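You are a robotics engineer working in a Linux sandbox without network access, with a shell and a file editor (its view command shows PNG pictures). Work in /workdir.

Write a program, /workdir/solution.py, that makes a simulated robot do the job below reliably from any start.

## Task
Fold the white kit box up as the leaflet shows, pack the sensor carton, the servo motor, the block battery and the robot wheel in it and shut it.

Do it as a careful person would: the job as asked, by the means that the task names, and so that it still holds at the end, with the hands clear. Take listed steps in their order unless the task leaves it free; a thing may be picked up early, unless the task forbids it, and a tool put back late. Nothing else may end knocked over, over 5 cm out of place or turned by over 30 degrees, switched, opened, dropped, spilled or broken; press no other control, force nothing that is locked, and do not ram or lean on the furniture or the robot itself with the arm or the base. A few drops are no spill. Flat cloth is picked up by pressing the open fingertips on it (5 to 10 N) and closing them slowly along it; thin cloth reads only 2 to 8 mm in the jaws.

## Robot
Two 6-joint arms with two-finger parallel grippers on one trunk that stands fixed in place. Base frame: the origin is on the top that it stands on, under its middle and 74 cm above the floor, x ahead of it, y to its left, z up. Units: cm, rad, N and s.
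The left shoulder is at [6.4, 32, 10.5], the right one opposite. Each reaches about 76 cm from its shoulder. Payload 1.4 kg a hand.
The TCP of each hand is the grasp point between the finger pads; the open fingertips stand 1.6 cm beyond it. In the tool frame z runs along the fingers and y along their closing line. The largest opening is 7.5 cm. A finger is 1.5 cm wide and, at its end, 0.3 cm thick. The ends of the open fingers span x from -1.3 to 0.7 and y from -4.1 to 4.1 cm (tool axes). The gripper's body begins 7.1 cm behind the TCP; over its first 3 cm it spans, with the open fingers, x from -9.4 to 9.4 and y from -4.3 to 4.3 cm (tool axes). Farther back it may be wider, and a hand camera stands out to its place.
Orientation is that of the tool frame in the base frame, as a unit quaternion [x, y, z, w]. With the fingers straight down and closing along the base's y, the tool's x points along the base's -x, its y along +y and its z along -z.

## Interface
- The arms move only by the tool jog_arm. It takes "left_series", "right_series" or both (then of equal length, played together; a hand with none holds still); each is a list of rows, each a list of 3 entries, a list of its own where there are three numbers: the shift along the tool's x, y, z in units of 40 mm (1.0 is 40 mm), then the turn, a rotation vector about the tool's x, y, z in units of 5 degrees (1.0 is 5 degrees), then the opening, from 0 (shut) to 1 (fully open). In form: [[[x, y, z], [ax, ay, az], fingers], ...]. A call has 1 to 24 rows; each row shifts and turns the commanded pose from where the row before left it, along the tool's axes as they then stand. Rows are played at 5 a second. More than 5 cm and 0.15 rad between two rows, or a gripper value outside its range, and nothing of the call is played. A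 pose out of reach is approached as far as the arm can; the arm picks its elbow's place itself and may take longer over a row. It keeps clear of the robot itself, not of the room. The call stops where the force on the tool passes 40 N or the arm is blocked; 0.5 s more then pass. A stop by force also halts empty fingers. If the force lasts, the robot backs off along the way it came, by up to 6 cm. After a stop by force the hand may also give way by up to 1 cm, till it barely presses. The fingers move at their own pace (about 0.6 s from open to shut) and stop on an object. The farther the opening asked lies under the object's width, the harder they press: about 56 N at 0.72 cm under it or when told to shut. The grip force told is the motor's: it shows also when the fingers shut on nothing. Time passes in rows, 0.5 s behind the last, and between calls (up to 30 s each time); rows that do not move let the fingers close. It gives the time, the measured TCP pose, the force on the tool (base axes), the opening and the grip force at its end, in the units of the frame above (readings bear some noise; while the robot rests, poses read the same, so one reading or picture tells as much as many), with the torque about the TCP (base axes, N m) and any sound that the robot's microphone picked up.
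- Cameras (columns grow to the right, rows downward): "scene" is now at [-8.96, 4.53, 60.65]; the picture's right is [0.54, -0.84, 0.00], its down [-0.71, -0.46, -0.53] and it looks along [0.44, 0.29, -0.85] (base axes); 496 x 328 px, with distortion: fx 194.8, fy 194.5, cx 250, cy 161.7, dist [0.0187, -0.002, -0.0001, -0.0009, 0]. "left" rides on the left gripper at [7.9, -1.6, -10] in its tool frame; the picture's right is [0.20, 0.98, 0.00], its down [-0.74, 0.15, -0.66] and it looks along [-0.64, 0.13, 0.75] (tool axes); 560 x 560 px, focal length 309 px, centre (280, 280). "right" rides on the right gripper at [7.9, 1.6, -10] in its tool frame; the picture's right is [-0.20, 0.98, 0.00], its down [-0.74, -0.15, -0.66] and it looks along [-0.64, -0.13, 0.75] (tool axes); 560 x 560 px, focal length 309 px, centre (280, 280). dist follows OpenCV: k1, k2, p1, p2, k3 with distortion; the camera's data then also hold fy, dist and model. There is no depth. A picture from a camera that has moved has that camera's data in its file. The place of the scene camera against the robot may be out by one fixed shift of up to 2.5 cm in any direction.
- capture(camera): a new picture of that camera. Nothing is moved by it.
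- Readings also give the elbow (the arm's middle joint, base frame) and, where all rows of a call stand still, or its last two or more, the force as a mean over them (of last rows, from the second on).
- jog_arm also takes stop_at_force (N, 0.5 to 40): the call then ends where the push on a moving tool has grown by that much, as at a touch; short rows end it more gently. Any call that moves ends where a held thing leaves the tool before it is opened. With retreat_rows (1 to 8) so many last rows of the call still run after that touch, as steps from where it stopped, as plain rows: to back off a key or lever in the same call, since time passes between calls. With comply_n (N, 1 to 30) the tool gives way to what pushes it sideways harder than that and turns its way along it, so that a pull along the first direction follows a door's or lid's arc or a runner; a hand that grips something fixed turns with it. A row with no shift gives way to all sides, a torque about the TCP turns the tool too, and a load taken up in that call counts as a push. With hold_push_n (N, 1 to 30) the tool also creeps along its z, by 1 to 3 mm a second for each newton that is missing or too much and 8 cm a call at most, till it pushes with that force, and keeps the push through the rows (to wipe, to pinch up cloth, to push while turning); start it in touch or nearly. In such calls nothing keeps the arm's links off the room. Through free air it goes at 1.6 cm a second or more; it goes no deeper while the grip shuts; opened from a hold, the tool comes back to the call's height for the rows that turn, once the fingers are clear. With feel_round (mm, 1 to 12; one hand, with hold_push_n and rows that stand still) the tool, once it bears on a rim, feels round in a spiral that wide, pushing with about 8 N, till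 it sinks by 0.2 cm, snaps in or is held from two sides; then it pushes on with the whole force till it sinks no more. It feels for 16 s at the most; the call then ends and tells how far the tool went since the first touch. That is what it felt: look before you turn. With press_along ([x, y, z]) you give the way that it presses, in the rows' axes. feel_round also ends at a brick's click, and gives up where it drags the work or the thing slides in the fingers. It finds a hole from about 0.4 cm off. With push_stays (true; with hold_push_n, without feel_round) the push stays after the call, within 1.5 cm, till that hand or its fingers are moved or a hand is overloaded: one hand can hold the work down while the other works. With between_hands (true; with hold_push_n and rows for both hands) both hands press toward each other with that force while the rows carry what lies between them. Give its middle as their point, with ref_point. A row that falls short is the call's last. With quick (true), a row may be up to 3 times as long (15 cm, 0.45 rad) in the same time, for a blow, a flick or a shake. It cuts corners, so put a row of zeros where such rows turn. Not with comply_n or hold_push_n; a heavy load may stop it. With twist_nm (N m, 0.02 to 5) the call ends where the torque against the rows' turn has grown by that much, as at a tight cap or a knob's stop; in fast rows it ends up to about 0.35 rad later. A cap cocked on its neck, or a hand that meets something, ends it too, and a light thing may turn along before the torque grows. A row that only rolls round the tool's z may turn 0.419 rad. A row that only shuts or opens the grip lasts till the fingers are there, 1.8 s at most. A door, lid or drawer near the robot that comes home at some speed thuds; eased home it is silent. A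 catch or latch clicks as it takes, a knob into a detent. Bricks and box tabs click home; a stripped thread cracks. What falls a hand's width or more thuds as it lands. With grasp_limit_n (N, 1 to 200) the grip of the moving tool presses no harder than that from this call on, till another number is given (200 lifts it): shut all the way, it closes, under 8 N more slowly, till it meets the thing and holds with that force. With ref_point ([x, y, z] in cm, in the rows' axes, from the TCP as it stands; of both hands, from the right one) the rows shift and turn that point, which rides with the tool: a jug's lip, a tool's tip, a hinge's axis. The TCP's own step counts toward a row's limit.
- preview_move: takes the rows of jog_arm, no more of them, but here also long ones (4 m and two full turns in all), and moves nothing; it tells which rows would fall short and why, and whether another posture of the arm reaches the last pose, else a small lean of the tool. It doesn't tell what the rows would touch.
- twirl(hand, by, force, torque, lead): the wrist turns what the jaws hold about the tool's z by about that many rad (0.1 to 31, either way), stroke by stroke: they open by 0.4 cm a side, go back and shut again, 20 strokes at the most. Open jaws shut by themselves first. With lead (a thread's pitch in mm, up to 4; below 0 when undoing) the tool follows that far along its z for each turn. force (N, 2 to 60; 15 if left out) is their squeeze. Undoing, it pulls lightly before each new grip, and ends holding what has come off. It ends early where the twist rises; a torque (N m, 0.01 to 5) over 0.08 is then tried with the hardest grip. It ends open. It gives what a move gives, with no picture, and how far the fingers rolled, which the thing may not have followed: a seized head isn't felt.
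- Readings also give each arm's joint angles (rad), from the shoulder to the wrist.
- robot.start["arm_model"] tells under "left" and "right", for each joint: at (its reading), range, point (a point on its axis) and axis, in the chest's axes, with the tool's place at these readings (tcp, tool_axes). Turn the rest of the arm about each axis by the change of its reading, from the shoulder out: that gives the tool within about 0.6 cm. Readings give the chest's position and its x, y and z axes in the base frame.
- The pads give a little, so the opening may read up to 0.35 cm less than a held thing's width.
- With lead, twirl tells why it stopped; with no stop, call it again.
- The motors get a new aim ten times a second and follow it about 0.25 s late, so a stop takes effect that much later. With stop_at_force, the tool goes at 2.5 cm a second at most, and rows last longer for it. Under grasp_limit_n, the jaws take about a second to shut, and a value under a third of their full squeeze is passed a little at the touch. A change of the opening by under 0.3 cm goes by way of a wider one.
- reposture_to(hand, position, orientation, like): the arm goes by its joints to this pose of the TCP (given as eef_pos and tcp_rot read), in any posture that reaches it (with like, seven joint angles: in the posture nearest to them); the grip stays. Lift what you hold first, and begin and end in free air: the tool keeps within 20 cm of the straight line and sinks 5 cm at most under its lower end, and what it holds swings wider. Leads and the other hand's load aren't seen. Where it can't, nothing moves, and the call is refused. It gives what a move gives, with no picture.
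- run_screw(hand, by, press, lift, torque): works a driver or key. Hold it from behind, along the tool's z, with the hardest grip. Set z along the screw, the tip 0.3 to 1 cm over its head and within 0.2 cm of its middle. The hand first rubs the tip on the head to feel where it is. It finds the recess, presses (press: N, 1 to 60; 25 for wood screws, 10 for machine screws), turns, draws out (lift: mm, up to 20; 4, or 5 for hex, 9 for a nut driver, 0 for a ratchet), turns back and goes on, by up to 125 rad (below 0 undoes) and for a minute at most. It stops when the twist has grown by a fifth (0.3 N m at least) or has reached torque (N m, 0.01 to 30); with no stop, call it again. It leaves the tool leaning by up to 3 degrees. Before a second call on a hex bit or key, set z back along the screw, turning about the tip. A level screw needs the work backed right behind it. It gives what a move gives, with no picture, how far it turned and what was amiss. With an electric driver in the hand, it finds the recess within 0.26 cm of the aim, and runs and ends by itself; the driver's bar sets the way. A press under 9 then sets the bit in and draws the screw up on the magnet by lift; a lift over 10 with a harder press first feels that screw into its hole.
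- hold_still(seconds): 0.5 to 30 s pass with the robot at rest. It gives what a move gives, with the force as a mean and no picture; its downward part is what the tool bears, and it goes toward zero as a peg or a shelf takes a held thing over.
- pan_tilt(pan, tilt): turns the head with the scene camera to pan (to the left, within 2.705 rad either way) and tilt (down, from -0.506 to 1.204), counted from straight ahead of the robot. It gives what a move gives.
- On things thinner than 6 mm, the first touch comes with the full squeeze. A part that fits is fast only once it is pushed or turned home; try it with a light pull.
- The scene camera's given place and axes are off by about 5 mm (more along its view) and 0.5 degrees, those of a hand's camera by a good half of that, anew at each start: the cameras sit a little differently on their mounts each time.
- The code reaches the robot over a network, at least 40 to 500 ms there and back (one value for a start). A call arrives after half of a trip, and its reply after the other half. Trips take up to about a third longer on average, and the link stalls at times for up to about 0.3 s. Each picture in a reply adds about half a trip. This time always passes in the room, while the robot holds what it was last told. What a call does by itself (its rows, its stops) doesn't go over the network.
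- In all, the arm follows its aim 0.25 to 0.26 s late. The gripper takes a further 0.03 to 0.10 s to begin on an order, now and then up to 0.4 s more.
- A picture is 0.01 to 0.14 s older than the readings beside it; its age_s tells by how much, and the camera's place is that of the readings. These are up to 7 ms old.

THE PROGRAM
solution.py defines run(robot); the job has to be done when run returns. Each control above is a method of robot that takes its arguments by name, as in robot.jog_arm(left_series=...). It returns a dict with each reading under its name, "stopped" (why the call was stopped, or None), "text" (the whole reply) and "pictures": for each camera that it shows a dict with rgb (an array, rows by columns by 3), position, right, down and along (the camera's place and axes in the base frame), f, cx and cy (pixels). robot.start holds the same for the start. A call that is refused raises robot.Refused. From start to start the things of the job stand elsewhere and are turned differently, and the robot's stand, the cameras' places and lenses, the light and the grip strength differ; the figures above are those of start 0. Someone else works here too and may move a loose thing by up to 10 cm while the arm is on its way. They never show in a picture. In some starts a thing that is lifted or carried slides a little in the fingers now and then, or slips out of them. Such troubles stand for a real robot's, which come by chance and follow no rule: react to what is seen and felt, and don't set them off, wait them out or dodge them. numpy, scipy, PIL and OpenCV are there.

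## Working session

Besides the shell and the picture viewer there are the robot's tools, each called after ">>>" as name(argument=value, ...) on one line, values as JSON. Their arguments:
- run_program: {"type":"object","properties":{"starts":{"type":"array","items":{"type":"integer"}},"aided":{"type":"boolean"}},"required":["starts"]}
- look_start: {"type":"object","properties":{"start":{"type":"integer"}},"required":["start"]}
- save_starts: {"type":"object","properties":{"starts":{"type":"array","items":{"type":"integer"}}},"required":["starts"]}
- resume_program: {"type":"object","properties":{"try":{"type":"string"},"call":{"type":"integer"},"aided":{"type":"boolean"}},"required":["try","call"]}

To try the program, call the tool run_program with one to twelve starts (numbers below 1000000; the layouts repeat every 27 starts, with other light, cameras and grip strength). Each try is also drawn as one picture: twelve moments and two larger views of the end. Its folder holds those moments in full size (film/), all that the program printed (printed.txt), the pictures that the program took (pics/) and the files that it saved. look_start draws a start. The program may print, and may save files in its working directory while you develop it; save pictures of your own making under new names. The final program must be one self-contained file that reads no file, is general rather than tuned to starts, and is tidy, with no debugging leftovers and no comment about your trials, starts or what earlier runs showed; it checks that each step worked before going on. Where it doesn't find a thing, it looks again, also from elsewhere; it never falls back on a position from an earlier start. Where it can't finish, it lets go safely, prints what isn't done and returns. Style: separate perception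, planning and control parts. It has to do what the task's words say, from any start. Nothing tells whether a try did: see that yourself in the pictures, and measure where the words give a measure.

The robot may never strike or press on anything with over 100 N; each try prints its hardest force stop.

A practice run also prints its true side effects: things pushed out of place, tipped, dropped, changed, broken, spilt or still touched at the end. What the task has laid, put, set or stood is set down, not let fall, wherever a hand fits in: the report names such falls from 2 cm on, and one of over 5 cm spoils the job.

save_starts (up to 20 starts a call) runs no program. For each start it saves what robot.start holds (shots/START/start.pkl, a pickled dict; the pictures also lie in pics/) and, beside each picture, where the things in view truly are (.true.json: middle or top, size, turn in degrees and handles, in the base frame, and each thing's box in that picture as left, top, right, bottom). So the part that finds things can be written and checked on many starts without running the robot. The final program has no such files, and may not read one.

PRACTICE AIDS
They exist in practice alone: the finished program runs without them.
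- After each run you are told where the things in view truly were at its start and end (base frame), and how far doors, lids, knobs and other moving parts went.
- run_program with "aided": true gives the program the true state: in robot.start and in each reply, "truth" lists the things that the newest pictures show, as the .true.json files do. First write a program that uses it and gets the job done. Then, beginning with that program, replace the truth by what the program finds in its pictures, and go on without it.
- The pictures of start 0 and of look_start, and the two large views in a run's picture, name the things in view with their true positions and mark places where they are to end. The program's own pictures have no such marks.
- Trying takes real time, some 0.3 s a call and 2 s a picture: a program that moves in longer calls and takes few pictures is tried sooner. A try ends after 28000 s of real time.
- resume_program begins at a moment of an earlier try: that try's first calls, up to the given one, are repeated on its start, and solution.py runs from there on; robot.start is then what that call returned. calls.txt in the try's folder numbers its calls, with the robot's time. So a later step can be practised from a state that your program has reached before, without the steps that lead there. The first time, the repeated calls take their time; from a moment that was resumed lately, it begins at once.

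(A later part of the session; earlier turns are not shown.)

>>> run_program(starts=[4619,704514,217759,635720,302298,180988,411407,533773,174755,183883])

```text
start 4619: the program ran to its end; ended at 1461 s after 714 calls; force stops 0; side effects: none; picture: runs/060_start4619/film.png
truly, at the start (base frame, cm): white kit box middle [20.0, 13.4, 0.2], turned 154.0 degrees; sensor carton middle [13.7, 55.3, 1.3], turned -172.0 degrees; white kit box inside top [19.9, 13.2, 0.3], turned 154.0 degrees; servo motor middle [13.1, 64.1, 1.4], turned 179.0 degrees; block battery middle [21.9, 64.7, 1.3], turned -170.0 degrees; robot wheel middle [22.5, 56.1, 1.3], turned -176.0 degrees; white kit box inner wall middle [26.3, 26.3, 0.2], turned to 0.0 degrees (shut 90.0, open 0.0); white kit box left front ear middle [33.5, 17.1, 0.2], turned to -0.0 degrees (shut 90.0, open 0.0); white kit box wall top middle [25.1, 23.9, 0.2], turned to -0.0 degrees (shut 90.0, open 0.0); white kit box front wall middle [23.9, 21.5, 0.2], turned to -0.0 degrees (shut 90.0, open 0.0); white kit box left side middle [29.5, 8.8, 0.2], turned to -0.0 degrees (shut 90.0, open 0.0); white kit box right front ear middle [14.6, 26.3, 0.2], turned to -0.0 degrees (shut 90.0, open 0.0); white kit box left lid wing middle [20.7, -6.8, 0.2], turned to 0.0 degrees (shut 90.0, open 0.0); white kit box right side middle [10.5, 18.0, 0.2], turned to -0.0 degrees (shut 90.0, open 0.0); white kit box left back ear middle [25.5, 0.8, 0.2], turned to 0.0 degrees (shut 90.0, open 0.0); white kit box back wall middle [16.1, 5.3, 0.2], turned to -0.0 degrees (shut 90.0, open 0.0)
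truly, at the end (base frame, cm): white kit box inside top [26.8, 0.1, 0.3], turned 1.0 degrees; white kit box wall top middle [26.9, -6.4, 4.9], turned to 76.7 degrees (shut 90.0, open 0.0); white kit box front wall middle [26.9, -6.7, 2.5], turned to 89.6 degrees (shut 90.0, open 0.0); white kit box inner wall middle [26.9, -6.0, 2.7], turned to 102.2 degrees (shut 90.0, open 0.0); white kit box back wall middle [26.8, 6.7, 2.5], turned to 87.6 degrees (shut 90.0, open 0.0); white kit box lid flap middle [26.9, -5.6, 2.3], turned to 84.4 degrees (shut 90.0, open 0.0); white kit box lid middle [26.8, 0.6, 4.5], turned to 95.3 degrees (shut 90.0, open 0.0); white kit box right side middle [35.0, 0.0, 2.5], turned to 90.9 degrees (shut 90.0, open 0.0); kit tray middle [18.0, 60.0, 0.6], turned -176.0 degrees; white kit box left lid wing middle [19.5, 0.4, 2.8], turned to 102.1 degrees (shut 90.0, open 0.0); white kit box left side middle [18.7, -0.1, 2.5], turned to 89.8 degrees (shut 90.0, open 0.0)
truly, parts that move: white kit box inner wall turns from 90 (shut) to 0 (open) degrees: 0 at the start, 0 to 126.8 on the way, 102.2 at the end; white kit box left front ear turns from 90 (shut) to 0 (open) degrees: -0 at the start, -1.3 to 172 on the way, 89.6 at the end; white kit box wall top turns from 90 (shut) to 0 (open) degrees: -0 at the start, -0 to 79.8 on the way, 76.7 at the end; white kit box front wall turns from 90 (shut) to 0 (open) degrees: -0 at the start, -0.2 to 91.9 on the way, 89.6 at the end; white kit box left side turns from 90 (shut) to 0 (open) degrees: -0 at the start, -0 to 134.9 on the way, 89.8 at the end; white kit box right front ear turns from 90 (shut) to 0 (open) degrees: -0 at the start, -4.7 to 172 on the way, 89.6 at the end; white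 kit box left lid wing turns from 90 (shut) to 0 (open) degrees: 0 at the start, 0 to 172 on the way, 102.1 at the end; white kit box right side turns from 90 (shut) to 0 (open) degrees: -0 at the start, -0 to 136.8 on the way, 90.9 at the end

start 704514: the program ran to its end; ended at 264 s after 159 calls; force stops 0; side effects: none; picture: runs/060_start704514/film.png
truly, at the start (base frame, cm): white kit box middle [20.3, -14.5, 0.2], turned 73.0 degrees; sensor carton middle [25.5, 5.9, 1.3], turned -153.0 degrees; white kit box inside top [20.2, -14.4, 0.3], turned 73.0 degrees; servo motor middle [22.0, 14.0, 1.4], turned -162.0 degrees; block battery middle [30.1, 17.5, 1.3], turned -151.0 degrees; robot wheel middle [33.5, 9.6, 1.3], turned -157.0 degrees; white kit box inner wall middle [34.0, -18.7, 0.2], turned to 0.0 degrees (shut 90.0, open 0.0); white kit box left front ear middle [26.0, -27.2, 0.2], turned to -0.0 degrees (shut 90.0, open 0.0); white kit box wall top middle [31.5, -17.9, 0.2], turned to -0.0 degrees (shut 90.0, open 0.0); white kit box front wall middle [29.0, -17.1, 0.2], turned to -0.0 degrees (shut 90.0, open 0.0); kit tray middle [27.8, 11.7, 0.6], turned -157.0 degrees; white kit box left side middle [17.2, -24.5, 0.2], turned to -0.0 degrees (shut 90.0, open 0.0); white kit box right front ear middle [32.3, -7.2, 0.2], turned to -0.0 degrees (shut 90.0, open 0.0); white kit box right side middle [23.5, -4.4, 0.2], turned to -0.0 degrees (shut 90.0, open 0.0); white kit box left back ear middle [8.7, -21.8, 0.2], turned to 0.0 degrees (shut 90.0, open 0.0); white kit box back wall middle [11.7, -11.8, 0.2], turned to -0.0 degrees (shut 90.0, open 0.0)
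truly, at the end (base frame, cm): white kit box middle [19.7, -13.8, 0.2], turned 71.0 degrees; sensor carton middle [25.5, 5.9, 1.3], turned -153.0 degrees; white kit box inside top [19.6, -13.7, 0.3], turned 71.0 degrees; servo motor middle [22.0, 14.0, 1.4], turned -162.0 degrees; block battery middle [30.1, 17.5, 1.3], turned -151.0 degrees; robot wheel middle [33.5, 9.6, 1.3], turned -157.0 degrees; white kit box left front ear middle [25.1, -26.5, 1.3], turned to 0.4 degrees (shut 90.0, open 0.0); white kit box inner wall middle [33.3, -18.5, 0.2], turned to -0.0 degrees (shut 90.0, open 0.0); white kit box wall top middle [30.8, -17.6, 0.2], turned to -0.0 degrees (shut 90.0, open 0.0); white kit box front wall middle [28.3, -16.7, 0.2], turned to 0.3 degrees (shut 90.0, open 0.0); white kit box left side middle [16.3, -23.4, 1.3], turned to 28.0 degrees (shut 90.0, open 0.0); kit tray middle [27.8, 11.7, 0.6], turned -157.0 degrees; white kit box right front ear middle [31.9, -7.0, 0.8], turned to 0.0 degrees (shut 90.0, open 0.0); white kit box left back ear middle [7.9, -20.5, 1.2], turned to -1.4 degrees (shut 90.0, open 0.0); white kit box right side middle [23.2, -3.9, 0.8], turned to 16.9 degrees (shut 90.0, open 0.0); white kit box back wall middle [11.2, -10.8, 0.2], turned to 0.0 degrees (shut 90.0, open 0.0)
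truly, parts that move: white kit box inner wall turns from 90 (shut) to 0 (open) degrees: 0 at the start, 0 to 0 on the way, -0 at the end; white kit box left front ear turns from 90 (shut) to 0 (open) degrees: -0 at the start, -0 to 0.5 on the way, 0.4 at the end; white kit box wall top turns from 90 (shut) to 0 (open) degrees: -0 at the start, -0 to -0 on the way, -0 at the end; white kit box front wall turns from 90 (shut) to 0 (open) degrees: -0 at the start, -0 to 0.3 on the way, 0.3 at the end; white kit box left side turns from 90 (shut) to 0 (open) degrees: -0 at the start, -0 to 52.7 on the way, 28 at the end; white kit box right front ear turns from 90 (shut) to 0 (open) degrees: -0 at the start, -0 to 0.1 on the way, 0 at the end; white kit box right side turns from 90 (shut) to 0 (open) degrees: -0 at the start, -0 to 40.4 on the way, 16.9 at the end; white kit box left back ear turns from 90 (shut) to 0 (open) degrees: 0 at the start, -5.8 to 0.2 on the way, -1.4 at the end
Not done: fold the box up, pack the parts, shut the lid, leave the front wall latched (the side is out of reach).

start 217759: the program ran to its end; ended at 1345 s after 711 calls; force stops 1, the hardest at 40 N; side effects: none; picture: runs/060_start217759/film.png
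truly, at the start (base frame, cm): white kit box middle [23.3, -20.7, 0.2], turned 105.0 degrees; sensor carton middle [29.5, 16.2, 1.3], turned 95.0 degrees; white kit box inside top [23.2, -20.8, 0.3], turned 105.0 degrees; servo motor middle [38.2, 16.4, 1.4], turned 86.0 degrees; block battery middle [38.4, 7.6, 1.3], turned 97.0 degrees; robot wheel middle [29.8, 7.5, 1.3], turned 91.0 degrees; white kit box left front ear middle [35.0, -28.4, 0.2], turned to -0.0 degrees (shut 90.0, open 0.0); white kit box inner wall middle [37.2, -16.9, 0.2], turned to 0.0 degrees (shut 90.0, open 0.0); white kit box wall top middle [34.6, -17.6, 0.2], turned to -0.0 degrees (shut 90.0, open 0.0); white kit box front wall middle [32.0, -18.3, 0.2], turned to -0.0 degrees (shut 90.0, open 0.0); white kit box left side middle [26.1, -30.9, 0.2], turned to -0.0 degrees (shut 90.0, open 0.0); kit tray middle [34.0, 11.9, 0.6], turned 91.0 degrees; white kit box left back ear middle [17.5, -33.2, 0.2], turned to 0.0 degrees (shut 90.0, open 0.0); white kit box right front ear middle [29.4, -8.2, 0.2], turned to -0.0 degrees (shut 90.0, open 0.0); white kit box back wall middle [14.6, -23.1, 0.2], turned to -0.0 degrees (shut 90.0, open 0.0); white kit box right side middle [20.5, -10.6, 0.2], turned to -0.0 degrees (shut 90.0, open 0.0)
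truly, at the end (base frame, cm): white kit box middle [14.9, -3.4, 0.2], turned -144.0 degrees; sensor carton middle [16.3, 0.5, 1.2], turned 38.0 degrees; white kit box inside top [15.0, -3.5, 0.3], turned -144.0 degrees; servo motor middle [19.0, -3.4, 1.3], turned 37.0 degrees; block battery middle [12.2, -2.7, 2.0], turned 38.0 degrees; robot wheel middle [13.5, -7.8, 1.2], turned -88.0 degrees; kit tray middle [33.9, 12.2, 0.6], turned 90.0 degrees; white kit box back wall middle [18.9, -8.9, 2.5], turned to 87.5 degrees (shut 90.0, open 0.0); white kit box right back ear middle [14.2, -11.8, 2.5], turned to 89.4 degrees (shut 90.0, open 0.0); white kit box left back ear middle [23.1, -5.3, 2.5], turned to 89.4 degrees (shut 90.0, open 0.0); white kit box lid middle [15.4, -4.0, 4.5], turned to 95.2 degrees (shut 90.0, open 0.0); white kit box left front ear middle [15.5, 4.8, 2.5], turned to 89.6 degrees (shut 90.0, open 0.0); white kit box left side middle [21.6, 1.4, 2.5], turned to 90.0 degrees (shut 90.0, open 0.0); white kit box left lid wing middle [21.2, 0.5, 2.8], turned to 101.5 degrees (shut 90.0, open 0.0); white kit box right side middle [8.3, -8.2, 2.5], turned to 89.7 degrees (shut 90.0, open 0.0); white kit box wall top middle [11.2, 1.7, 4.9], turned to 82.2 degrees (shut 90.0, open 0.0)
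truly, parts that move: white kit box left front ear turns from 90 (shut) to 0 (open) degrees: -0 at the start, -2.7 to 172 on the way, 89.6 at the end; white kit box inner wall turns from 90 (shut) to 0 (open) degrees: 0 at the start, 0 to 123.3 on the way, 96.8 at the end; white kit box wall top turns from 90 (shut) to 0 (open) degrees: -0 at the start, -0.1 to 85.3 on the way, 82.2 at the end; white kit box front wall turns from 90 (shut) to 0 (open) degrees: -0 at the start, -0.2 to 91.9 on the way, 89.4 at the end; white kit box left side turns from 90 (shut) to 0 (open) degrees: -0 at the start, -0 to 135.7 on the way, 90 at the end; white kit box left back ear turns from 90 (shut) to 0 (open) degrees: 0 at the start, -2.7 to 172 on the way, 89.4 at the end; white kit box right front ear turns from 90 (shut) to 0 (open) degrees: -0 at the start, -2 to 172 on the way, 89.7 at the end; white kit box back wall turns from 90 (shut) to 0 (open) degrees: -0 at the start, -1.2 to 90.6 on the way, 87.5 at the end

start 635720: the program ran to its end; ended at 1275 s after 739 calls; force stops 0; side effects: none; picture: runs/060_start635720/film.png
truly, at the start (base frame, cm): white kit box middle [24.1, -11.9, 0.2], turned 81.0 degrees; sensor carton middle [30.7, 17.1, 1.3], turned -19.0 degrees; white kit box inside top [23.9, -11.8, 0.3], turned 81.0 degrees; servo motor middle [27.2, 9.1, 1.4], turned -28.0 degrees; block battery middle [19.1, 12.5, 1.3], turned -17.0 degrees; robot wheel middle [22.5, 20.4, 1.3], turned -23.0 degrees; white kit box left front ear middle [31.6, -23.7, 0.2], turned to -0.0 degrees (shut 90.0, open 0.0); white kit box inner wall middle [38.3, -14.1, 0.2], turned to -0.0 degrees (shut 90.0, open 0.0); white kit box wall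 top middle [35.6, -13.7, 0.2], turned to -0.0 degrees (shut 90.0, open 0.0); white kit box front wall middle [33.0, -13.3, 0.2], turned to -0.0 degrees (shut 90.0, open 0.0); white kit box left side middle [22.4, -22.2, 0.2], turned to -0.0 degrees (shut 90.0, open 0.0); kit tray middle [24.9, 14.8, 0.6], turned -23.0 degrees; white kit box right front ear middle [34.8, -2.9, 0.2], turned to -0.0 degrees (shut 90.0, open 0.0); white kit box left back ear middle [13.6, -20.8, 0.2], turned to 0.0 degrees (shut 90.0, open 0.0); white kit box back wall middle [15.2, -10.5, 0.2], turned to -0.0 degrees (shut 90.0, open 0.0); white kit box right side middle [25.7, -1.5, 0.2], turned to -0.0 degrees (shut 90.0, open 0.0)
truly, at the end (base frame, cm): white kit box middle [27.7, -6.2, 0.2], turned 169.0 degrees; sensor carton middle [31.0, -4.5, 1.2], turned 168.0 degrees; white kit box inside top [27.6, -6.4, 0.3], turned 169.0 degrees; servo motor middle [30.1, -9.3, 1.3], turned 167.0 degrees; block battery middle [24.9, -2.7, 1.2], turned -13.0 degrees; robot wheel middle [23.7, -8.0, 1.2], turned -30.0 degrees; white kit box left back ear middle [31.9, -13.5, 2.5], turned to 89.4 degrees (shut 90.0, open 0.0); kit tray middle [24.9, 14.8, 0.6], turned -23.0 degrees; white kit box back wall middle [26.4, -12.8, 2.5], turned to 87.6 degrees (shut 90.0, open 0.0); white kit box left lid wing middle [34.8, -8.1, 2.8], turned to 102.6 degrees (shut 90.0, open 0.0); white kit box left side middle [35.7, -7.8, 2.5], turned to 89.8 degrees (shut 90.0, open 0.0); white kit box right back ear middle [21.0, -11.4, 2.5], turned to 89.4 degrees (shut 90.0, open 0.0); white kit box lid middle [27.5, -6.9, 4.6], turned to 95.2 degrees (shut 90.0, open 0.0); white kit box wall top middle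 [28.9, 0.0, 4.9], turned to 81.6 degrees (shut 90.0, open 0.0); white kit box right lid wing middle [20.4, -5.3, 2.8], turned to 102.2 degrees (shut 90.0, open 0.0); white kit box front wall middle [29.0, 0.4, 2.5], turned to 89.4 degrees (shut 90.0, open 0.0)
truly, parts that move: white kit box left front ear turns from 90 (shut) to 0 (open) degrees: -0 at the start, -3.4 to 168.5 on the way, 89.6 at the end; white kit box inner wall turns from 90 (shut) to 0 (open) degrees: -0 at the start, -0.1 to 124 on the way, 97.5 at the end; white kit box wall top turns from 90 (shut) to 0 (open) degrees: -0 at the start, -0.3 to 84.1 on the way, 81.6 at the end; white kit box front wall turns from 90 (shut) to 0 (open) degrees: -0 at the start, -0.2 to 92.3 on the way, 89.4 at the end; white kit box left side turns from 90 (shut) to 0 (open) degrees: -0 at the start, -0 to 136.1 on the way, 89.8 at the end; white kit box right front ear turns from 90 (shut) to 0 (open) degrees: -0 at the start, -4.9 to 172 on the way, 89.6 at the end; white kit box left back ear turns from 90 (shut) to 0 (open) degrees: 0 at the start, -3.4 to 172 on the way, 89.4 at the end; white kit box back wall turns from 90 (shut) to 0 (open) degrees: -0 at the start, -1.1 to 90.5 on the way, 87.6 at the end

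start 302298: the program ran to its end; ended at 1439 s after 691 calls; force stops 1, the hardest at 40 N; side effects: none; picture: runs/060_start302298/film.png
truly, at the start (base frame, cm): white kit box middle [25.6, -11.7, 0.2], turned 101.0 degrees; sensor carton middle [29.9, 18.9, 1.3], turned -109.0 degrees; white kit box inside top [25.5, -11.7, 0.3], turned 101.0 degrees; servo motor middle [21.8, 22.3, 1.4], turned -118.0 degrees; block battery middle [25.2, 30.4, 1.3], turned -107.0 degrees; robot wheel middle [33.1, 27.1, 1.3], turned -113.0 degrees; white kit box left front ear middle [36.8, -20.2, 0.2], turned to -0.0 degrees (shut 90.0, open 0.0); kit tray middle [27.5, 24.6, 0.6], turned -113.0 degrees; white kit box left side middle [27.7, -22.0, 0.2], turned to -0.0 degrees (shut 90.0, open 0.0); white kit box front wall middle [34.5, -9.9, 0.2], turned to -0.0 degrees (shut 90.0, open 0.0); white kit box wall top middle [37.1, -9.4, 0.2], turned to -0.0 degrees (shut 90.0, open 0.0); white kit box inner wall middle [39.7, -8.9, 0.2], turned to 0.0 degrees (shut 90.0, open 0.0); white kit box left back ear middle [18.9, -23.8, 0.2], turned to 0.0 degrees (shut 90.0, open 0.0); white kit box back wall middle [16.8, -13.5, 0.2], turned to -0.0 degrees (shut 90.0, open 0.0); white kit box right front ear middle [32.6, 0.4, 0.2], turned to -0.0 degrees (shut 90.0, open 0.0); white kit box left lid wing middle [10.1, -24.5, 0.2], turned to 0.0 degrees (shut 90.0, open 0.0)
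truly, at the end (base frame, cm): white kit box middle [22.9, -3.4, 0.2], turned -51.0 degrees; white kit box inside top [23.0, -3.3, 0.3], turned -51.0 degrees; kit tray middle [27.5, 24.6, 0.6], turned -113.0 degrees; white kit box right side middle [28.1, -9.7, 2.5], turned to 89.8 degrees (shut 90.0, open 0.0); white kit box wall top middle [18.0, -7.5, 4.9], turned to 79.3 degrees (shut 90.0, open 0.0); white kit box lid flap middle [18.6, -6.9, 2.8], turned to 86.3 degrees (shut 90.0, open 0.0); white kit box inner wall middle [18.3, -7.2, 2.7], turned to 99.6 degrees (shut 90.0, open 0.0); white kit box front wall middle [17.7, -7.7, 2.5], turned to 89.5 degrees (shut 90.0, open 0.0); white kit box lid middle [23.4, -3.0, 4.8], turned to 93.3 degrees (shut 90.0, open 0.0); white kit box back wall middle [28.1, 0.9, 2.5], turned to 87.4 degrees (shut 90.0, open 0.0); white kit box left lid wing middle [18.5, 2.5, 3.1], turned to 102.1 degrees (shut 90.0, open 0.0); white kit box left side middle [17.7, 2.9, 2.5], turned to 89.7 degrees (shut 90.0, open 0.0)
truly, parts that move: white kit box left front ear turns from 90 (shut) to 0 (open) degrees: -0 at the start, -2.2 to 172 on the way, 89.6 at the end; white kit box left side turns from 90 (shut) to 0 (open) degrees: -0 at the start, -0 to 135.4 on the way, 89.7 at the end; white kit box front wall turns from 90 (shut) to 0 (open) degrees: -0 at the start, -0.2 to 92.6 on the way, 89.5 at the end; white kit box wall top turns from 90 (shut) to 0 (open) degrees: -0 at the start, -0.2 to 82.7 on the way, 79.3 at the end; white kit box inner wall turns from 90 (shut) to 0 (open) degrees: 0 at the start, -0.1 to 124.2 on the way, 99.6 at the end; white kit box left back ear turns from 90 (shut) to 0 (open) degrees: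 0 at the start, -2.2 to 172 on the way, 89.4 at the end; white kit box back wall turns from 90 (shut) to 0 (open) degrees: -0 at the start, -0.6 to 90.5 on the way, 87.4 at the end; white kit box right front ear turns from 90 (shut) to 0 (open) degrees: -0 at the start, -5.1 to 172 on the way, 89.6 at the end

start 180988: the program ran to its end; ended at 1299 s after 780 calls; force stops 0; side effects: none; picture: runs/060_start180988/film.png
truly, at the start (base frame, cm): white kit box middle [17.5, -12.4, 0.2], turned 1.0 degrees; sensor carton middle [19.1, -54.8, 1.3], turned 58.0 degrees; white kit box inside top [17.5, -12.3, 0.3], turned 1.0 degrees; servo motor middle [26.2, -59.9, 1.4], turned 49.0 degrees; block battery middle [21.0, -67.1, 1.3], turned 60.0 degrees; robot wheel middle [14.1, -62.0, 1.3], turned 54.0 degrees; kit box leaflet middle [51.4, -22.1, 13.3], turned -102.0 degrees; white kit box right front ear middle [28.2, -21.4, 0.2], turned to -0.0 degrees (shut 90.0, open 0.0); white kit box right side middle [28.0, -12.2, 0.2], turned to -0.0 degrees (shut 90.0, open 0.0); white kit box front wall middle [17.7, -21.5, 0.2], turned to -0.0 degrees (shut 90.0, open 0.0); white kit box wall top middle [17.8, -24.2, 0.2], turned to -0.0 degrees (shut 90.0, open 0.0); white kit box inner wall middle [17.8, -26.8, 0.2], turned to 0.0 degrees (shut 90.0, open 0.0); white kit box right back ear middle [27.8, -3.2, 0.2], turned to 0.0 degrees (shut 90.0, open 0.0); white kit box right lid wing middle [26.5, 5.6, 0.2], turned to 0.0 degrees (shut 90.0, open 0.0); white kit box lid flap middle [16.9, 13.1, 0.2], turned to 0.0 degrees (shut 90.0, open 0.0); white kit box back wall middle [17.3, -3.4, 0.2], turned to -0.0 degrees (shut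 90.0, open 0.0)
truly, at the end (base frame, cm): white kit box middle [25.9, 3.3, 0.2], turned 58.0 degrees; sensor carton middle [19.1, -54.8, 1.3], turned 58.0 degrees; white kit box inside top [25.7, 3.4, 0.3], turned 58.0 degrees; servo motor middle [26.2, -59.9, 1.4], turned 49.0 degrees; block battery middle [21.0, -67.1, 1.3], turned 60.0 degrees; robot wheel middle [14.1, -62.0, 1.3], turned 54.0 degrees; kit box leaflet middle [51.4, -22.1, 13.3], turned -102.0 degrees; white kit box right back ear middle [22.8, 15.4, 2.5], turned to -1.0 degrees (shut 90.0, open 0.0); white kit box right side middle [30.4, 10.6, 2.5], turned to 79.9 degrees (shut 90.0, open 0.0); white kit box right lid wing middle [15.8, 20.8, 0.2], turned to 0.0 degrees (shut 90.0, open 0.0); white kit box right front ear middle [38.3, 5.7, 2.5], turned to -0.9 degrees (shut 90.0, open 0.0); white kit box back wall middle [18.2, 8.1, 0.2], turned to -0.0 degrees (shut 90.0, open 0.0); white kit box left front ear middle [28.0, -5.2, 3.3], turned to 89.6 degrees (shut 90.0, open 0.0); white kit box inner wall middle [37.9, -4.2, 0.9], turned to 17.6 degrees (shut 90.0, open 0.0); white kit box lid middle [11.0, 12.6, 0.2], turned to 0.0 degrees (shut 90.0, open 0.0); white kit box wall top middle [35.8, -2.9, 0.2], turned to 1.1 degrees (shut 90.0, open 0.0)
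truly, parts that move: white kit box right front ear turns from 90 (shut) to 0 (open) degrees: -0 at the start, -2.2 to -0 on the way, -0.9 at the end; white kit box right side turns from 90 (shut) to 0 (open) degrees: -0 at the start, -0 to 135.4 on the way, 79.9 at the end; white kit box front wall turns from 90 (shut) to 0 (open) degrees: -0 at the start, -0.2 to 0.3 on the way, 0.1 at the end; white kit box wall top turns from 90 (shut) to 0 (open) degrees: -0 at the start, -0 to 14.6 on the way, 1.1 at the end; white kit box inner wall turns from 90 (shut) to 0 (open) degrees: 0 at the start, -0.3 to 45.4 on the way, 17.6 at the end; white kit box right back ear turns from 90 (shut) to 0 (open) degrees: 0 at the start, -2.2 to 0.1 on the way, -1 at the end; white kit box right lid wing turns from 90 (shut) to 0 (open) degrees: 0 at the start, 0 to 0.1 on the way, 0 at the end; white kit box lid flap turns from 90 (shut) to 0 (open) degrees: 0 at the start, 0 to 0 on the way, 0 at the end
Not done: fold the box up, pack the parts, shut the lid, leave the front wall latched (the box does not show as it should).

start 411407: the program ran to its end; ended at 1432 s after 844 calls; force stops 4, the hardest at 40 N; side effects: none; picture: runs/060_start411407/film.png
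truly, at the start (base frame, cm): white kit box middle [21.5, 20.6, 0.2], turned 107.0 degrees; sensor carton middle [20.9, 55.2, 1.3], turned -38.0 degrees; white kit box inside top [21.3, 20.5, 0.3], turned 107.0 degrees; servo motor middle [15.1, 48.7, 1.4], turned -47.0 degrees; block battery middle [8.5, 54.6, 1.3], turned -36.0 degrees; robot wheel middle [14.3, 61.0, 1.3], turned -42.0 degrees; white kit box inner wall middle [35.2, 24.8, 0.2], turned to 0.0 degrees (shut 90.0, open 0.0); white kit box wall top middle [32.7, 24.0, 0.2], turned to -0.0 degrees (shut 90.0, open 0.0); white kit box front wall middle [30.1, 23.2, 0.2], turned to -0.0 degrees (shut 90.0, open 0.0); white kit box right front ear middle [27.2, 33.3, 0.2], turned to -0.0 degrees (shut 90.0, open 0.0); white kit box left front ear middle [33.4, 13.3, 0.2], turned to -0.0 degrees (shut 90.0, open 0.0); white kit box right side middle [18.4, 30.6, 0.2], turned to -0.0 degrees (shut 90.0, open 0.0); white kit box left side middle [24.6, 10.5, 0.2], turned to -0.0 degrees (shut 90.0, open 0.0); white kit box back wall middle [12.9, 17.9, 0.2], turned to -0.0 degrees (shut 90.0, open 0.0); white kit box right back ear middle [9.8, 27.9, 0.2], turned to 0.0 degrees (shut 90.0, open 0.0); white kit box left back ear middle [16.0, 7.9, 0.2], turned to 0.0 degrees (shut 90.0, open 0.0)
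truly, at the end (base frame, cm): white kit box middle [25.9, -10.1, 0.2], turned -21.0 degrees; white kit box wall top middle [23.7, -16.1, 4.9], turned to 82.4 degrees (shut 90.0, open 0.0); white kit box right side middle [33.5, -13.0, 2.5], turned to 90.8 degrees (shut 90.0, open 0.0); white kit box front wall middle [23.6, -16.4, 2.5], turned to 89.4 degrees (shut 90.0, open 0.0); white kit box inner wall middle [23.8, -15.7, 2.6], turned to 96.7 degrees (shut 90.0, open 0.0); white kit box lid flap middle [24.0, -15.3, 2.4], turned to 84.5 degrees (shut 90.0, open 0.0); white kit box lid middle [26.2, -9.5, 4.6], turned to 95.1 degrees (shut 90.0, open 0.0); white kit box left front ear middle [18.8, -14.2, 2.5], turned to 89.6 degrees (shut 90.0, open 0.0); white kit box back wall middle [28.3, -3.8, 2.5], turned to 87.5 degrees (shut 90.0, open 0.0); white kit box left lid wing middle [19.2, -7.1, 2.8], turned to 101.6 degrees (shut 90.0, open 0.0); white kit box left side middle [18.3, -7.3, 2.5], turned to 89.8 degrees (shut 90.0, open 0.0); kit tray middle [14.7, 54.9, 0.6], turned -42.0 degrees
truly, parts that move: white kit box inner wall turns from 90 (shut) to 0 (open) degrees: 0 at the start, -0.1 to 124 on the way, 96.7 at the end; white kit box wall top turns from 90 (shut) to 0 (open) degrees: -0 at the start, -0 to 85.1 on the way, 82.4 at the end; white kit box front wall turns from 90 (shut) to 0 (open) degrees: -0 at the start, -0.2 to 93 on the way, 89.4 at the end; white kit box right front ear turns from 90 (shut) to 0 (open) degrees: -0 at the start, -0.2 to 172 on the way, 90.1 at the end; white kit box left front ear turns from 90 (shut) to 0 (open) degrees: -0 at the start, -0.5 to 172 on the way, 89.6 at the end; white kit box right side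 turns from 90 (shut) to 0 (open) degrees: -0 at the start, -0 to 134.2 on the way, 90.8 at the end; white kit box left side turns from 90 (shut) to 0 (open) degrees: -0 at the start, -0 to 134.4 on the way, 89.8 at the end; white kit box back wall turns from 90 (shut) to 0 (open) degrees: -0 at the start, -0.8 to 90.6 on the way, 87.5 at the end

start 533773: the program ran to its end; ended at 1457 s after 694 calls; force stops 0; side effects: none; picture: runs/060_start533773/film.png
truly, at the start (base frame, cm): white kit box middle [27.9, -19.7, 0.2], turned 134.0 degrees; sensor carton middle [36.2, 25.7, 1.3], turned -61.0 degrees; white kit box inside top [27.8, -19.9, 0.3], turned 134.0 degrees; servo motor middle [28.3, 22.0, 1.4], turned -70.0 degrees; block battery middle [24.5, 30.0, 1.3], turned -59.0 degrees; robot wheel middle [32.3, 33.6, 1.3], turned -65.0 degrees; white kit box left side middle [35.2, -27.3, 0.2], turned to -0.0 degrees (shut 90.0, open 0.0); white kit box left front ear middle [41.8, -20.9, 0.2], turned to -0.0 degrees (shut 90.0, open 0.0); kit tray middle [30.4, 27.9, 0.6], turned -65.0 degrees; white kit box left back ear middle [28.7, -33.5, 0.2], turned to 0.0 degrees (shut 90.0, open 0.0); white kit box front wall middle [34.4, -13.5, 0.2], turned to -0.0 degrees (shut 90.0, open 0.0); white kit box wall top middle [36.3, -11.6, 0.2], turned to -0.0 degrees (shut 90.0, open 0.0); white kit box back wall middle [21.4, -26.0, 0.2], turned to -0.0 degrees (shut 90.0, open 0.0); white kit box inner wall middle [38.2, -9.8, 0.2], turned to 0.0 degrees (shut 90.0, open 0.0); white kit box left lid wing middle [21.6, -38.9, 0.2], turned to 0.0 degrees (shut 90.0, open 0.0); white kit box lid middle [15.3, -31.9, 0.2], turned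 to -0.0 degrees (shut 90.0, open 0.0)
truly, at the end (base frame, cm): white kit box middle [26.2, 0.1, 0.2], turned -18.0 degrees; white kit box inside top [26.2, 0.2, 0.3], turned -18.0 degrees; kit tray middle [30.3, 27.8, 0.6], turned -65.0 degrees; white kit box back wall middle [28.3, 6.5, 2.5], turned to 87.6 degrees (shut 90.0, open 0.0); white kit box wall top middle [24.2, -6.0, 4.9], turned to 79.9 degrees (shut 90.0, open 0.0); white kit box front wall middle [24.1, -6.3, 2.5], turned to 89.5 degrees (shut 90.0, open 0.0); white kit box inner wall middle [24.3, -5.6, 2.7], turned to 99.1 degrees (shut 90.0, open 0.0); white kit box lid flap middle [24.4, -5.2, 2.3], turned to 84.5 degrees (shut 90.0, open 0.0); white kit box right side middle [33.9, -2.5, 2.5], turned to 89.8 degrees (shut 90.0, open 0.0); white kit box lid middle [26.4, 0.7, 4.6], turned to 95.2 degrees (shut 90.0, open 0.0); white kit box left front ear middle [19.2, -4.3, 2.5], turned to 89.6 degrees (shut 90.0, open 0.0); white kit box left side middle [18.4, 2.6, 2.5], turned to 89.7 degrees (shut 90.0, open 0.0)
truly, parts that move: white kit box left side turns from 90 (shut) to 0 (open) degrees: -0 at the start, -0 to 136.6 on the way, 89.7 at the end; white kit box left front ear turns from 90 (shut) to 0 (open) degrees: -0 at the start, -4.5 to 172 on the way, 89.6 at the end; white kit box left back ear turns from 90 (shut) to 0 (open) degrees: 0 at the start, -4.5 to 172 on the way, 89.4 at the end; white kit box front wall turns from 90 (shut) to 0 (open) degrees: -0 at the start, -0.2 to 93.5 on the way, 89.5 at the end; white kit box wall top turns from 90 (shut) to 0 (open) degrees: -0 at the start, -0.3 to 83 on the way, 79.9 at the end; white kit box back wall turns from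 90 (shut) to 0 (open) degrees: -0 at the start, -0.6 to 90.5 on the way, 87.6 at the end; white kit box inner wall turns from 90 (shut) to 0 (open) degrees: 0 at the start, -0.1 to 126.2 on the way, 99.1 at the end; white kit box left lid wing turns from 90 (shut) to 0 (open) degrees: 0 at the start, 0 to 172 on the way, 102.2 at the end

start 174755: the program ran to its end; ended at 1353 s after 726 calls; force stops 0; side effects: none; picture: runs/060_start174755/film.png
truly, at the start (base frame, cm): white kit box middle [20.4, -8.3, 0.2], turned -25.0 degrees; sensor carton middle [14.7, -60.8, 1.3], turned -174.0 degrees; white kit box inside top [20.4, -8.1, 0.3], turned -25.0 degrees; servo motor middle [14.4, -52.1, 1.4], turned 177.0 degrees; block battery middle [23.3, -51.8, 1.3], turned -172.0 degrees; robot wheel middle [23.5, -60.4, 1.3], turned -178.0 degrees; kit box leaflet middle [52.6, -17.5, 13.3], turned -83.0 degrees; white kit box right front ear middle [26.0, -21.1, 0.2], turned to -0.0 degrees (shut 90.0, open 0.0); white kit box lid flap middle [31.2, 14.9, 0.2], turned to 0.0 degrees (shut 90.0, open 0.0); white kit box right side middle [29.9, -12.7, 0.2], turned to -0.0 degrees (shut 90.0, open 0.0); white kit box lid middle [27.8, 7.6, 0.2], turned to -0.0 degrees (shut 90.0, open 0.0); white kit box right lid wing middle [36.5, 3.9, 0.2], turned to 0.0 degrees (shut 90.0, open 0.0); white kit box right back ear middle [33.7, -4.6, 0.2], turned to 0.0 degrees (shut 90.0, open 0.0); white kit box wall top middle [15.4, -18.9, 0.2], turned to -0.0 degrees (shut 90.0, open 0.0); white kit box front wall middle [16.5, -16.5, 0.2], turned to -0.0 degrees (shut 90.0, open 0.0); white kit box left lid wing middle [19.3, 11.9, 0.2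], turned to 0.0 degrees (shut 90.0, open 0.0)
truly, at the end (base frame, cm): white kit box middle [28.7, 11.9, 0.2], turned 149.0 degrees; sensor carton middle [32.7, 12.5, 1.2], turned -31.0 degrees; white kit box inside top [28.6, 11.7, 0.3], turned 149.0 degrees; servo motor middle [30.3, 7.6, 1.3], turned 149.0 degrees; block battery middle [26.8, 15.1, 1.2], turned -30.0 degrees; robot wheel middle [24.3, 11.0, 1.2], turned -98.0 degrees; white kit box wall top middle [31.9, 17.3, 4.9], turned to 82.9 degrees (shut 90.0, open 0.0); white kit box front wall middle [32.1, 17.6, 2.5], turned to 89.4 degrees (shut 90.0, open 0.0); white kit box inner wall middle [31.8, 17.0, 2.6], turned to 96.2 degrees (shut 90.0, open 0.0); kit box leaflet middle [52.6, -17.6, 13.3], turned -83.0 degrees; white kit box lid middle [28.4, 11.3, 4.6], turned to 94.5 degrees (shut 90.0, open 0.0); white kit box right side middle [21.7, 16.0, 2.5], turned to 89.8 degrees (shut 90.0, open 0.0); white kit box right lid wing middle [22.2, 15.2, 2.9], turned to 101.9 degrees (shut 90.0, open 0.0); white kit box left lid wing middle [34.8, 7.7, 2.9], turned to 102.1 degrees (shut 90.0, open 0.0); white kit box left side middle [35.7, 7.7, 2.5], turned to 89.7 degrees (shut 90.0, open 0.0); white kit box right back ear middle [20.7, 9.2, 2.5], turned to 89.4 degrees (shut 90.0, open 0.0)
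truly, parts that move: white kit box right front ear turns from 90 (shut) to 0 (open) degrees: -0 at the start, -7.8 to 172 on the way, 89.6 at the end; white kit box lid flap turns from 90 (shut) to 0 (open) degrees: 0 at the start, 0 to 113.2 on the way, 85.2 at the end; white kit box right side turns from 90 (shut) to 0 (open) degrees: -0 at the start, -0 to 138.3 on the way, 89.8 at the end; white kit box lid turns from 90 (shut) to 0 (open) degrees: -0 at the start, -0.5 to 95.2 on the way, 94.5 at the end; white kit box right lid wing turns from 90 (shut) to 0 (open) degrees: 0 at the start, 0 to 172 on the way, 101.9 at the end; white kit box right back ear turns from 90 (shut) to 0 (open) degrees: 0 at the start, -7.8 to 172 on the way, 89.4 at the end; white kit box wall top turns from 90 (shut) to 0 (open) degrees: -0 at the start, -0 to 85.7 on the way, 82.9 at the end; white kit box front wall turns from 90 (shut) to 0 (open) degrees: -0 at the start, -0.2 to 91.5 on the way, 89.4 at the end

start 183883: the program ran to its end; ended at 1251 s after 672 calls; force stops 0; side effects: none; picture: runs/060_start183883/film.png
truly, at the start (base frame, cm): white kit box middle [24.9, 15.0, 0.2], turned 58.0 degrees; sensor carton middle [19.0, 45.7, 1.3], turned 175.0 degrees; white kit box inside top [24.7, 15.1, 0.3], turned 58.0 degrees; servo motor middle [20.3, 54.4, 1.4], turned 166.0 degrees; block battery middle [29.1, 53.1, 1.3], turned 177.0 degrees; robot wheel middle [27.7, 44.6, 1.3], turned 171.0 degrees; kit tray middle [24.0, 49.4, 0.6], turned 171.0 degrees; white kit box right lid wing middle [14.7, 32.4, 0.2], turned to 0.0 degrees (shut 90.0, open 0.0); white kit box right back ear middle [22.8, 28.6, 0.2], turned to 0.0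 degrees (shut 90.0, open 0.0); white kit box lid flap middle [3.2, 28.5, 0.2], turned to 0.0 degrees (shut 90.0, open 0.0); white kit box lid middle [10.0, 24.2, 0.2], turned to -0.0 degrees (shut 90.0, open 0.0); white kit box left front ear middle [27.2, 1.2, 0.2], turned to -0.0 degrees (shut 90.0, open 0.0); white kit box right side middle [30.4, 23.9, 0.2], turned to -0.0 degrees (shut 90.0, open 0.0); white kit box back wall middle [17.2, 19.7, 0.2], turned to -0.0 degrees (shut 90.0, open 0.0); white kit box inner wall middle [37.1, 7.4, 0.2], turned to 0.0 degrees (shut 90.0, open 0.0); white kit box wall top middle [34.8, 8.8, 0.2], turned to -0.0 degrees (shut 90.0, open 0.0)
truly, at the end (base frame, cm): white kit box middle [22.2, -3.0, 0.2], turned -50.0 degrees; white kit box inside top [22.3, -2.9, 0.3], turned -50.0 degrees; kit tray middle [24.0, 49.4, 0.6], turned 171.0 degrees; white kit box right side middle [27.4, -9.2, 2.5], turned to 89.7 degrees (shut 90.0, open 0.0); white kit box wall top middle [17.3, -7.1, 4.9], turned to 90.2 degrees (shut 90.0, open 0.0); white kit box lid flap middle [18.0, -6.5, 2.7], turned to 86.0 degrees (shut 90.0, open 0.0); white kit box front wall middle [17.1, -7.3, 2.5], turned to 89.4 degrees (shut 90.0, open 0.0); white kit box inner wall middle [17.6, -6.8, 2.5], turned to 89.0 degrees (shut 90.0, open 0.0); white kit box lid middle [22.7, -2.5, 4.7], turned to 93.5 degrees (shut 90.0, open 0.0); white kit box back wall middle [27.4, 1.4, 2.5], turned to 87.4 degrees (shut 90.0, open 0.0); white kit box left lid wing middle [17.8, 2.9, 3.0], turned to 101.8 degrees (shut 90.0, open 0.0); white kit box left side middle [16.9, 3.3, 2.5], turned to 89.7 degrees (shut 90.0, open 0.0)
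truly, parts that move: white kit box right lid wing turns from 90 (shut) to 0 (open) degrees: 0 at the start, 0 to 172 on the way, 102 at the end; white kit box right back ear turns from 90 (shut) to 0 (open) degrees: 0 at the start, -1.4 to 172 on the way, 89.4 at the end; white kit box lid flap turns from 90 (shut) to 0 (open) degrees: 0 at the start, 0 to 113.3 on the way, 86 at the end; white kit box lid turns from 90 (shut) to 0 (open) degrees: -0 at the start, -0.4 to 95.1 on the way, 93.5 at the end; white kit box left front ear turns from 90 (shut) to 0 (open) degrees: -0 at the start, -2 to 172 on the way, 89.6 at the end; white kit box right side turns from 90 (shut) to 0 (open) degrees: -0 at the start, -0 to 135 on the way, 89.7 at the end; white kit box back wall turns from 90 (shut) to 0 (open) degrees: -0 at the start, -0.7 to 90.6 on the way, 87.4 at the end; white kit box inner wall turns from 90 (shut) to 0 (open) degrees: 0 at the start, -0.1 to 123.3 on the way, 89 at the end
```

```bash
cd /workdir; for d in runs/060_*; do echo "== $d $(tail -1 $d/calls.txt)"; cat $d/printed.txt; done; python3 tools/verify058.py 060
```

```text
== runs/060_start174755 725 1352.5 s jog_arm
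== runs/060_start180988 780 1298.5 s jog_arm
Not done: fold the box up, pack the parts, shut the lid, leave the front wall latched (the box does not show as it should).
== runs/060_start183883 672 1251.1 s jog_arm
== runs/060_start217759 711 1344.6 s jog_arm
== runs/060_start302298 691 1438.8 s jog_arm
== runs/060_start411407 844 1432.3 s jog_arm
== runs/060_start4619 714 1460.7 s jog_arm
== runs/060_start533773 694 1457.2 s jog_arm
== runs/060_start635720 739 1275.0 s jog_arm
== runs/060_start704514 159 264.3 s jog_arm
Not done: fold the box up, pack the parts, shut the lid, leave the front wall latched (the side is out of reach).
```

View /workdir/verify_060.png

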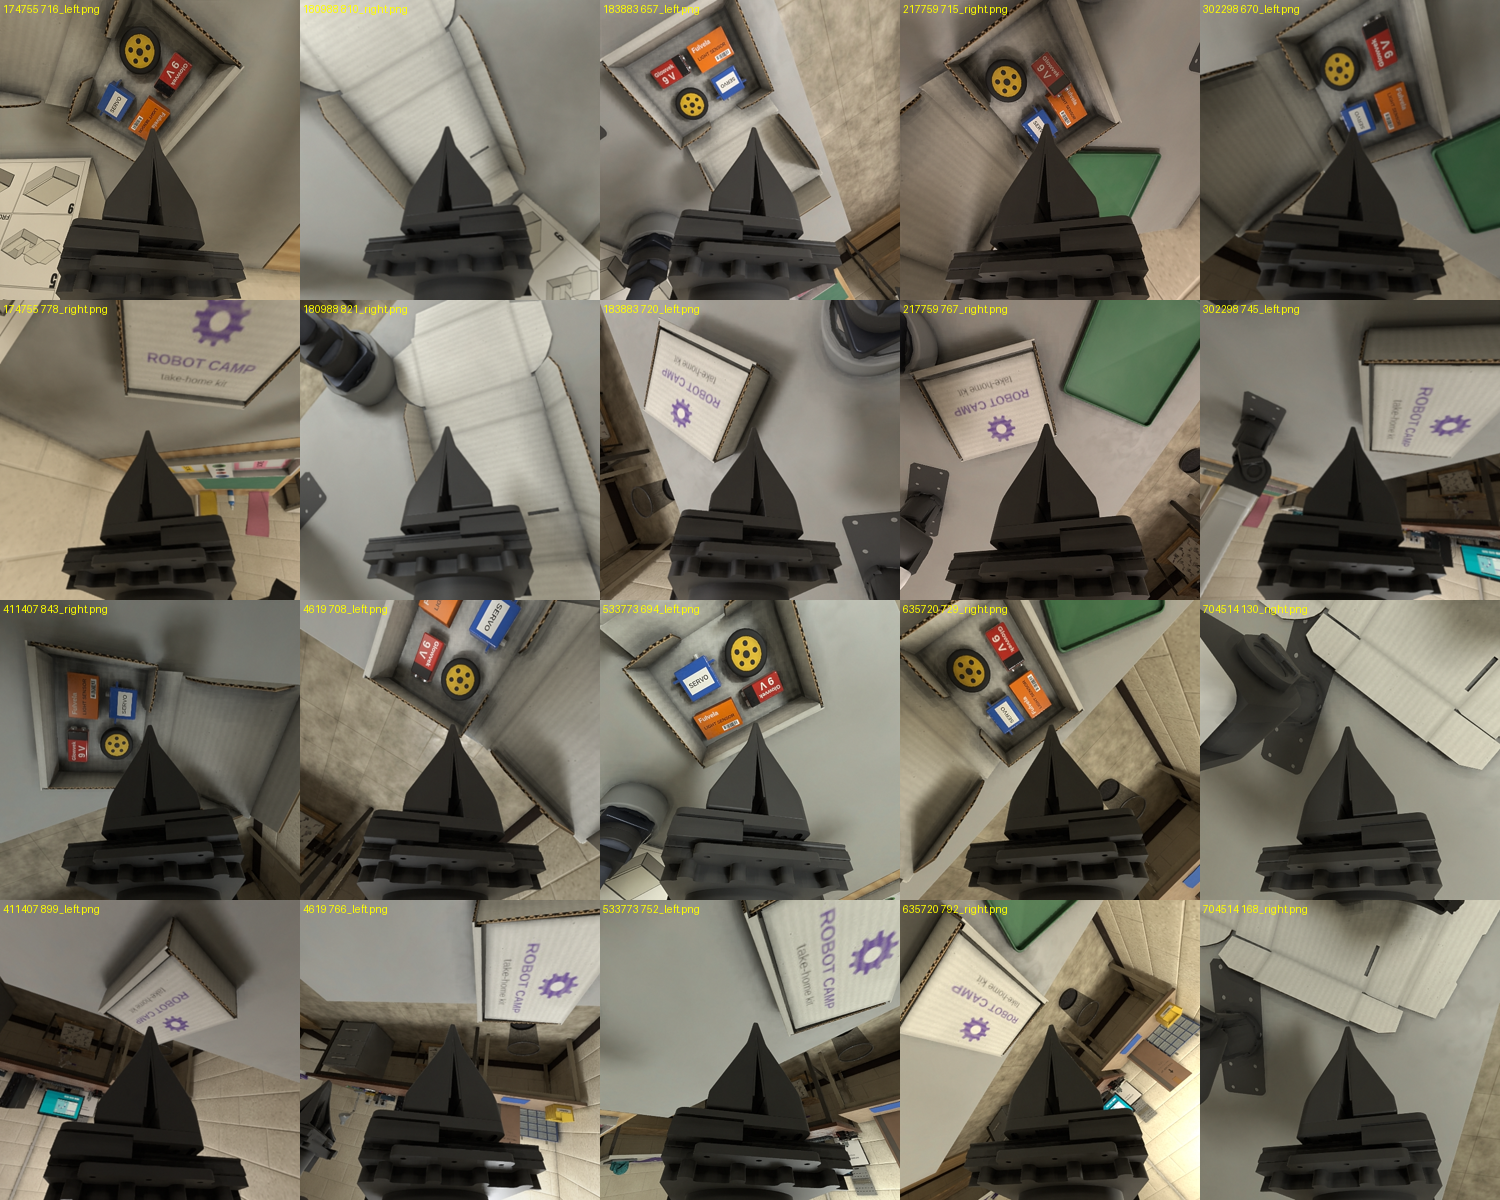

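```bash
cd /workdir && cp solution.py old/solution_060.py; for d in runs/059_* runs/060_*; do echo "$d $(stat -c %y $d/solution.py | cut -c12-19) $(stat -c %y $d/pics/000_scene.png | cut -c12-19) $(stat -c %y $d/film.png | cut -c12-19)"; done
```

```text
runs/059_start257119 20:00:50 00:00:00 00:00:00
runs/059_start399150 20:00:48 00:00:00 00:00:00
runs/060_start174755 20:37:17 00:00:00 00:00:00
runs/060_start180988 20:36:56 00:00:00 00:00:00
runs/060_start183883 20:37:36 00:00:00 00:00:00
runs/060_start217759 20:36:57 00:00:00 00:00:00
runs/060_start302298 20:37:01 00:00:00 00:00:00
runs/060_start411407 20:36:59 00:00:00 00:00:00
runs/060_start4619 20:37:17 00:00:00 00:00:00
runs/060_start533773 20:37:17 00:00:00 00:00:00
runs/060_start635720 20:37:33 00:00:00 00:00:00
runs/060_start704514 20:37:18 00:00:00 00:00:00
```

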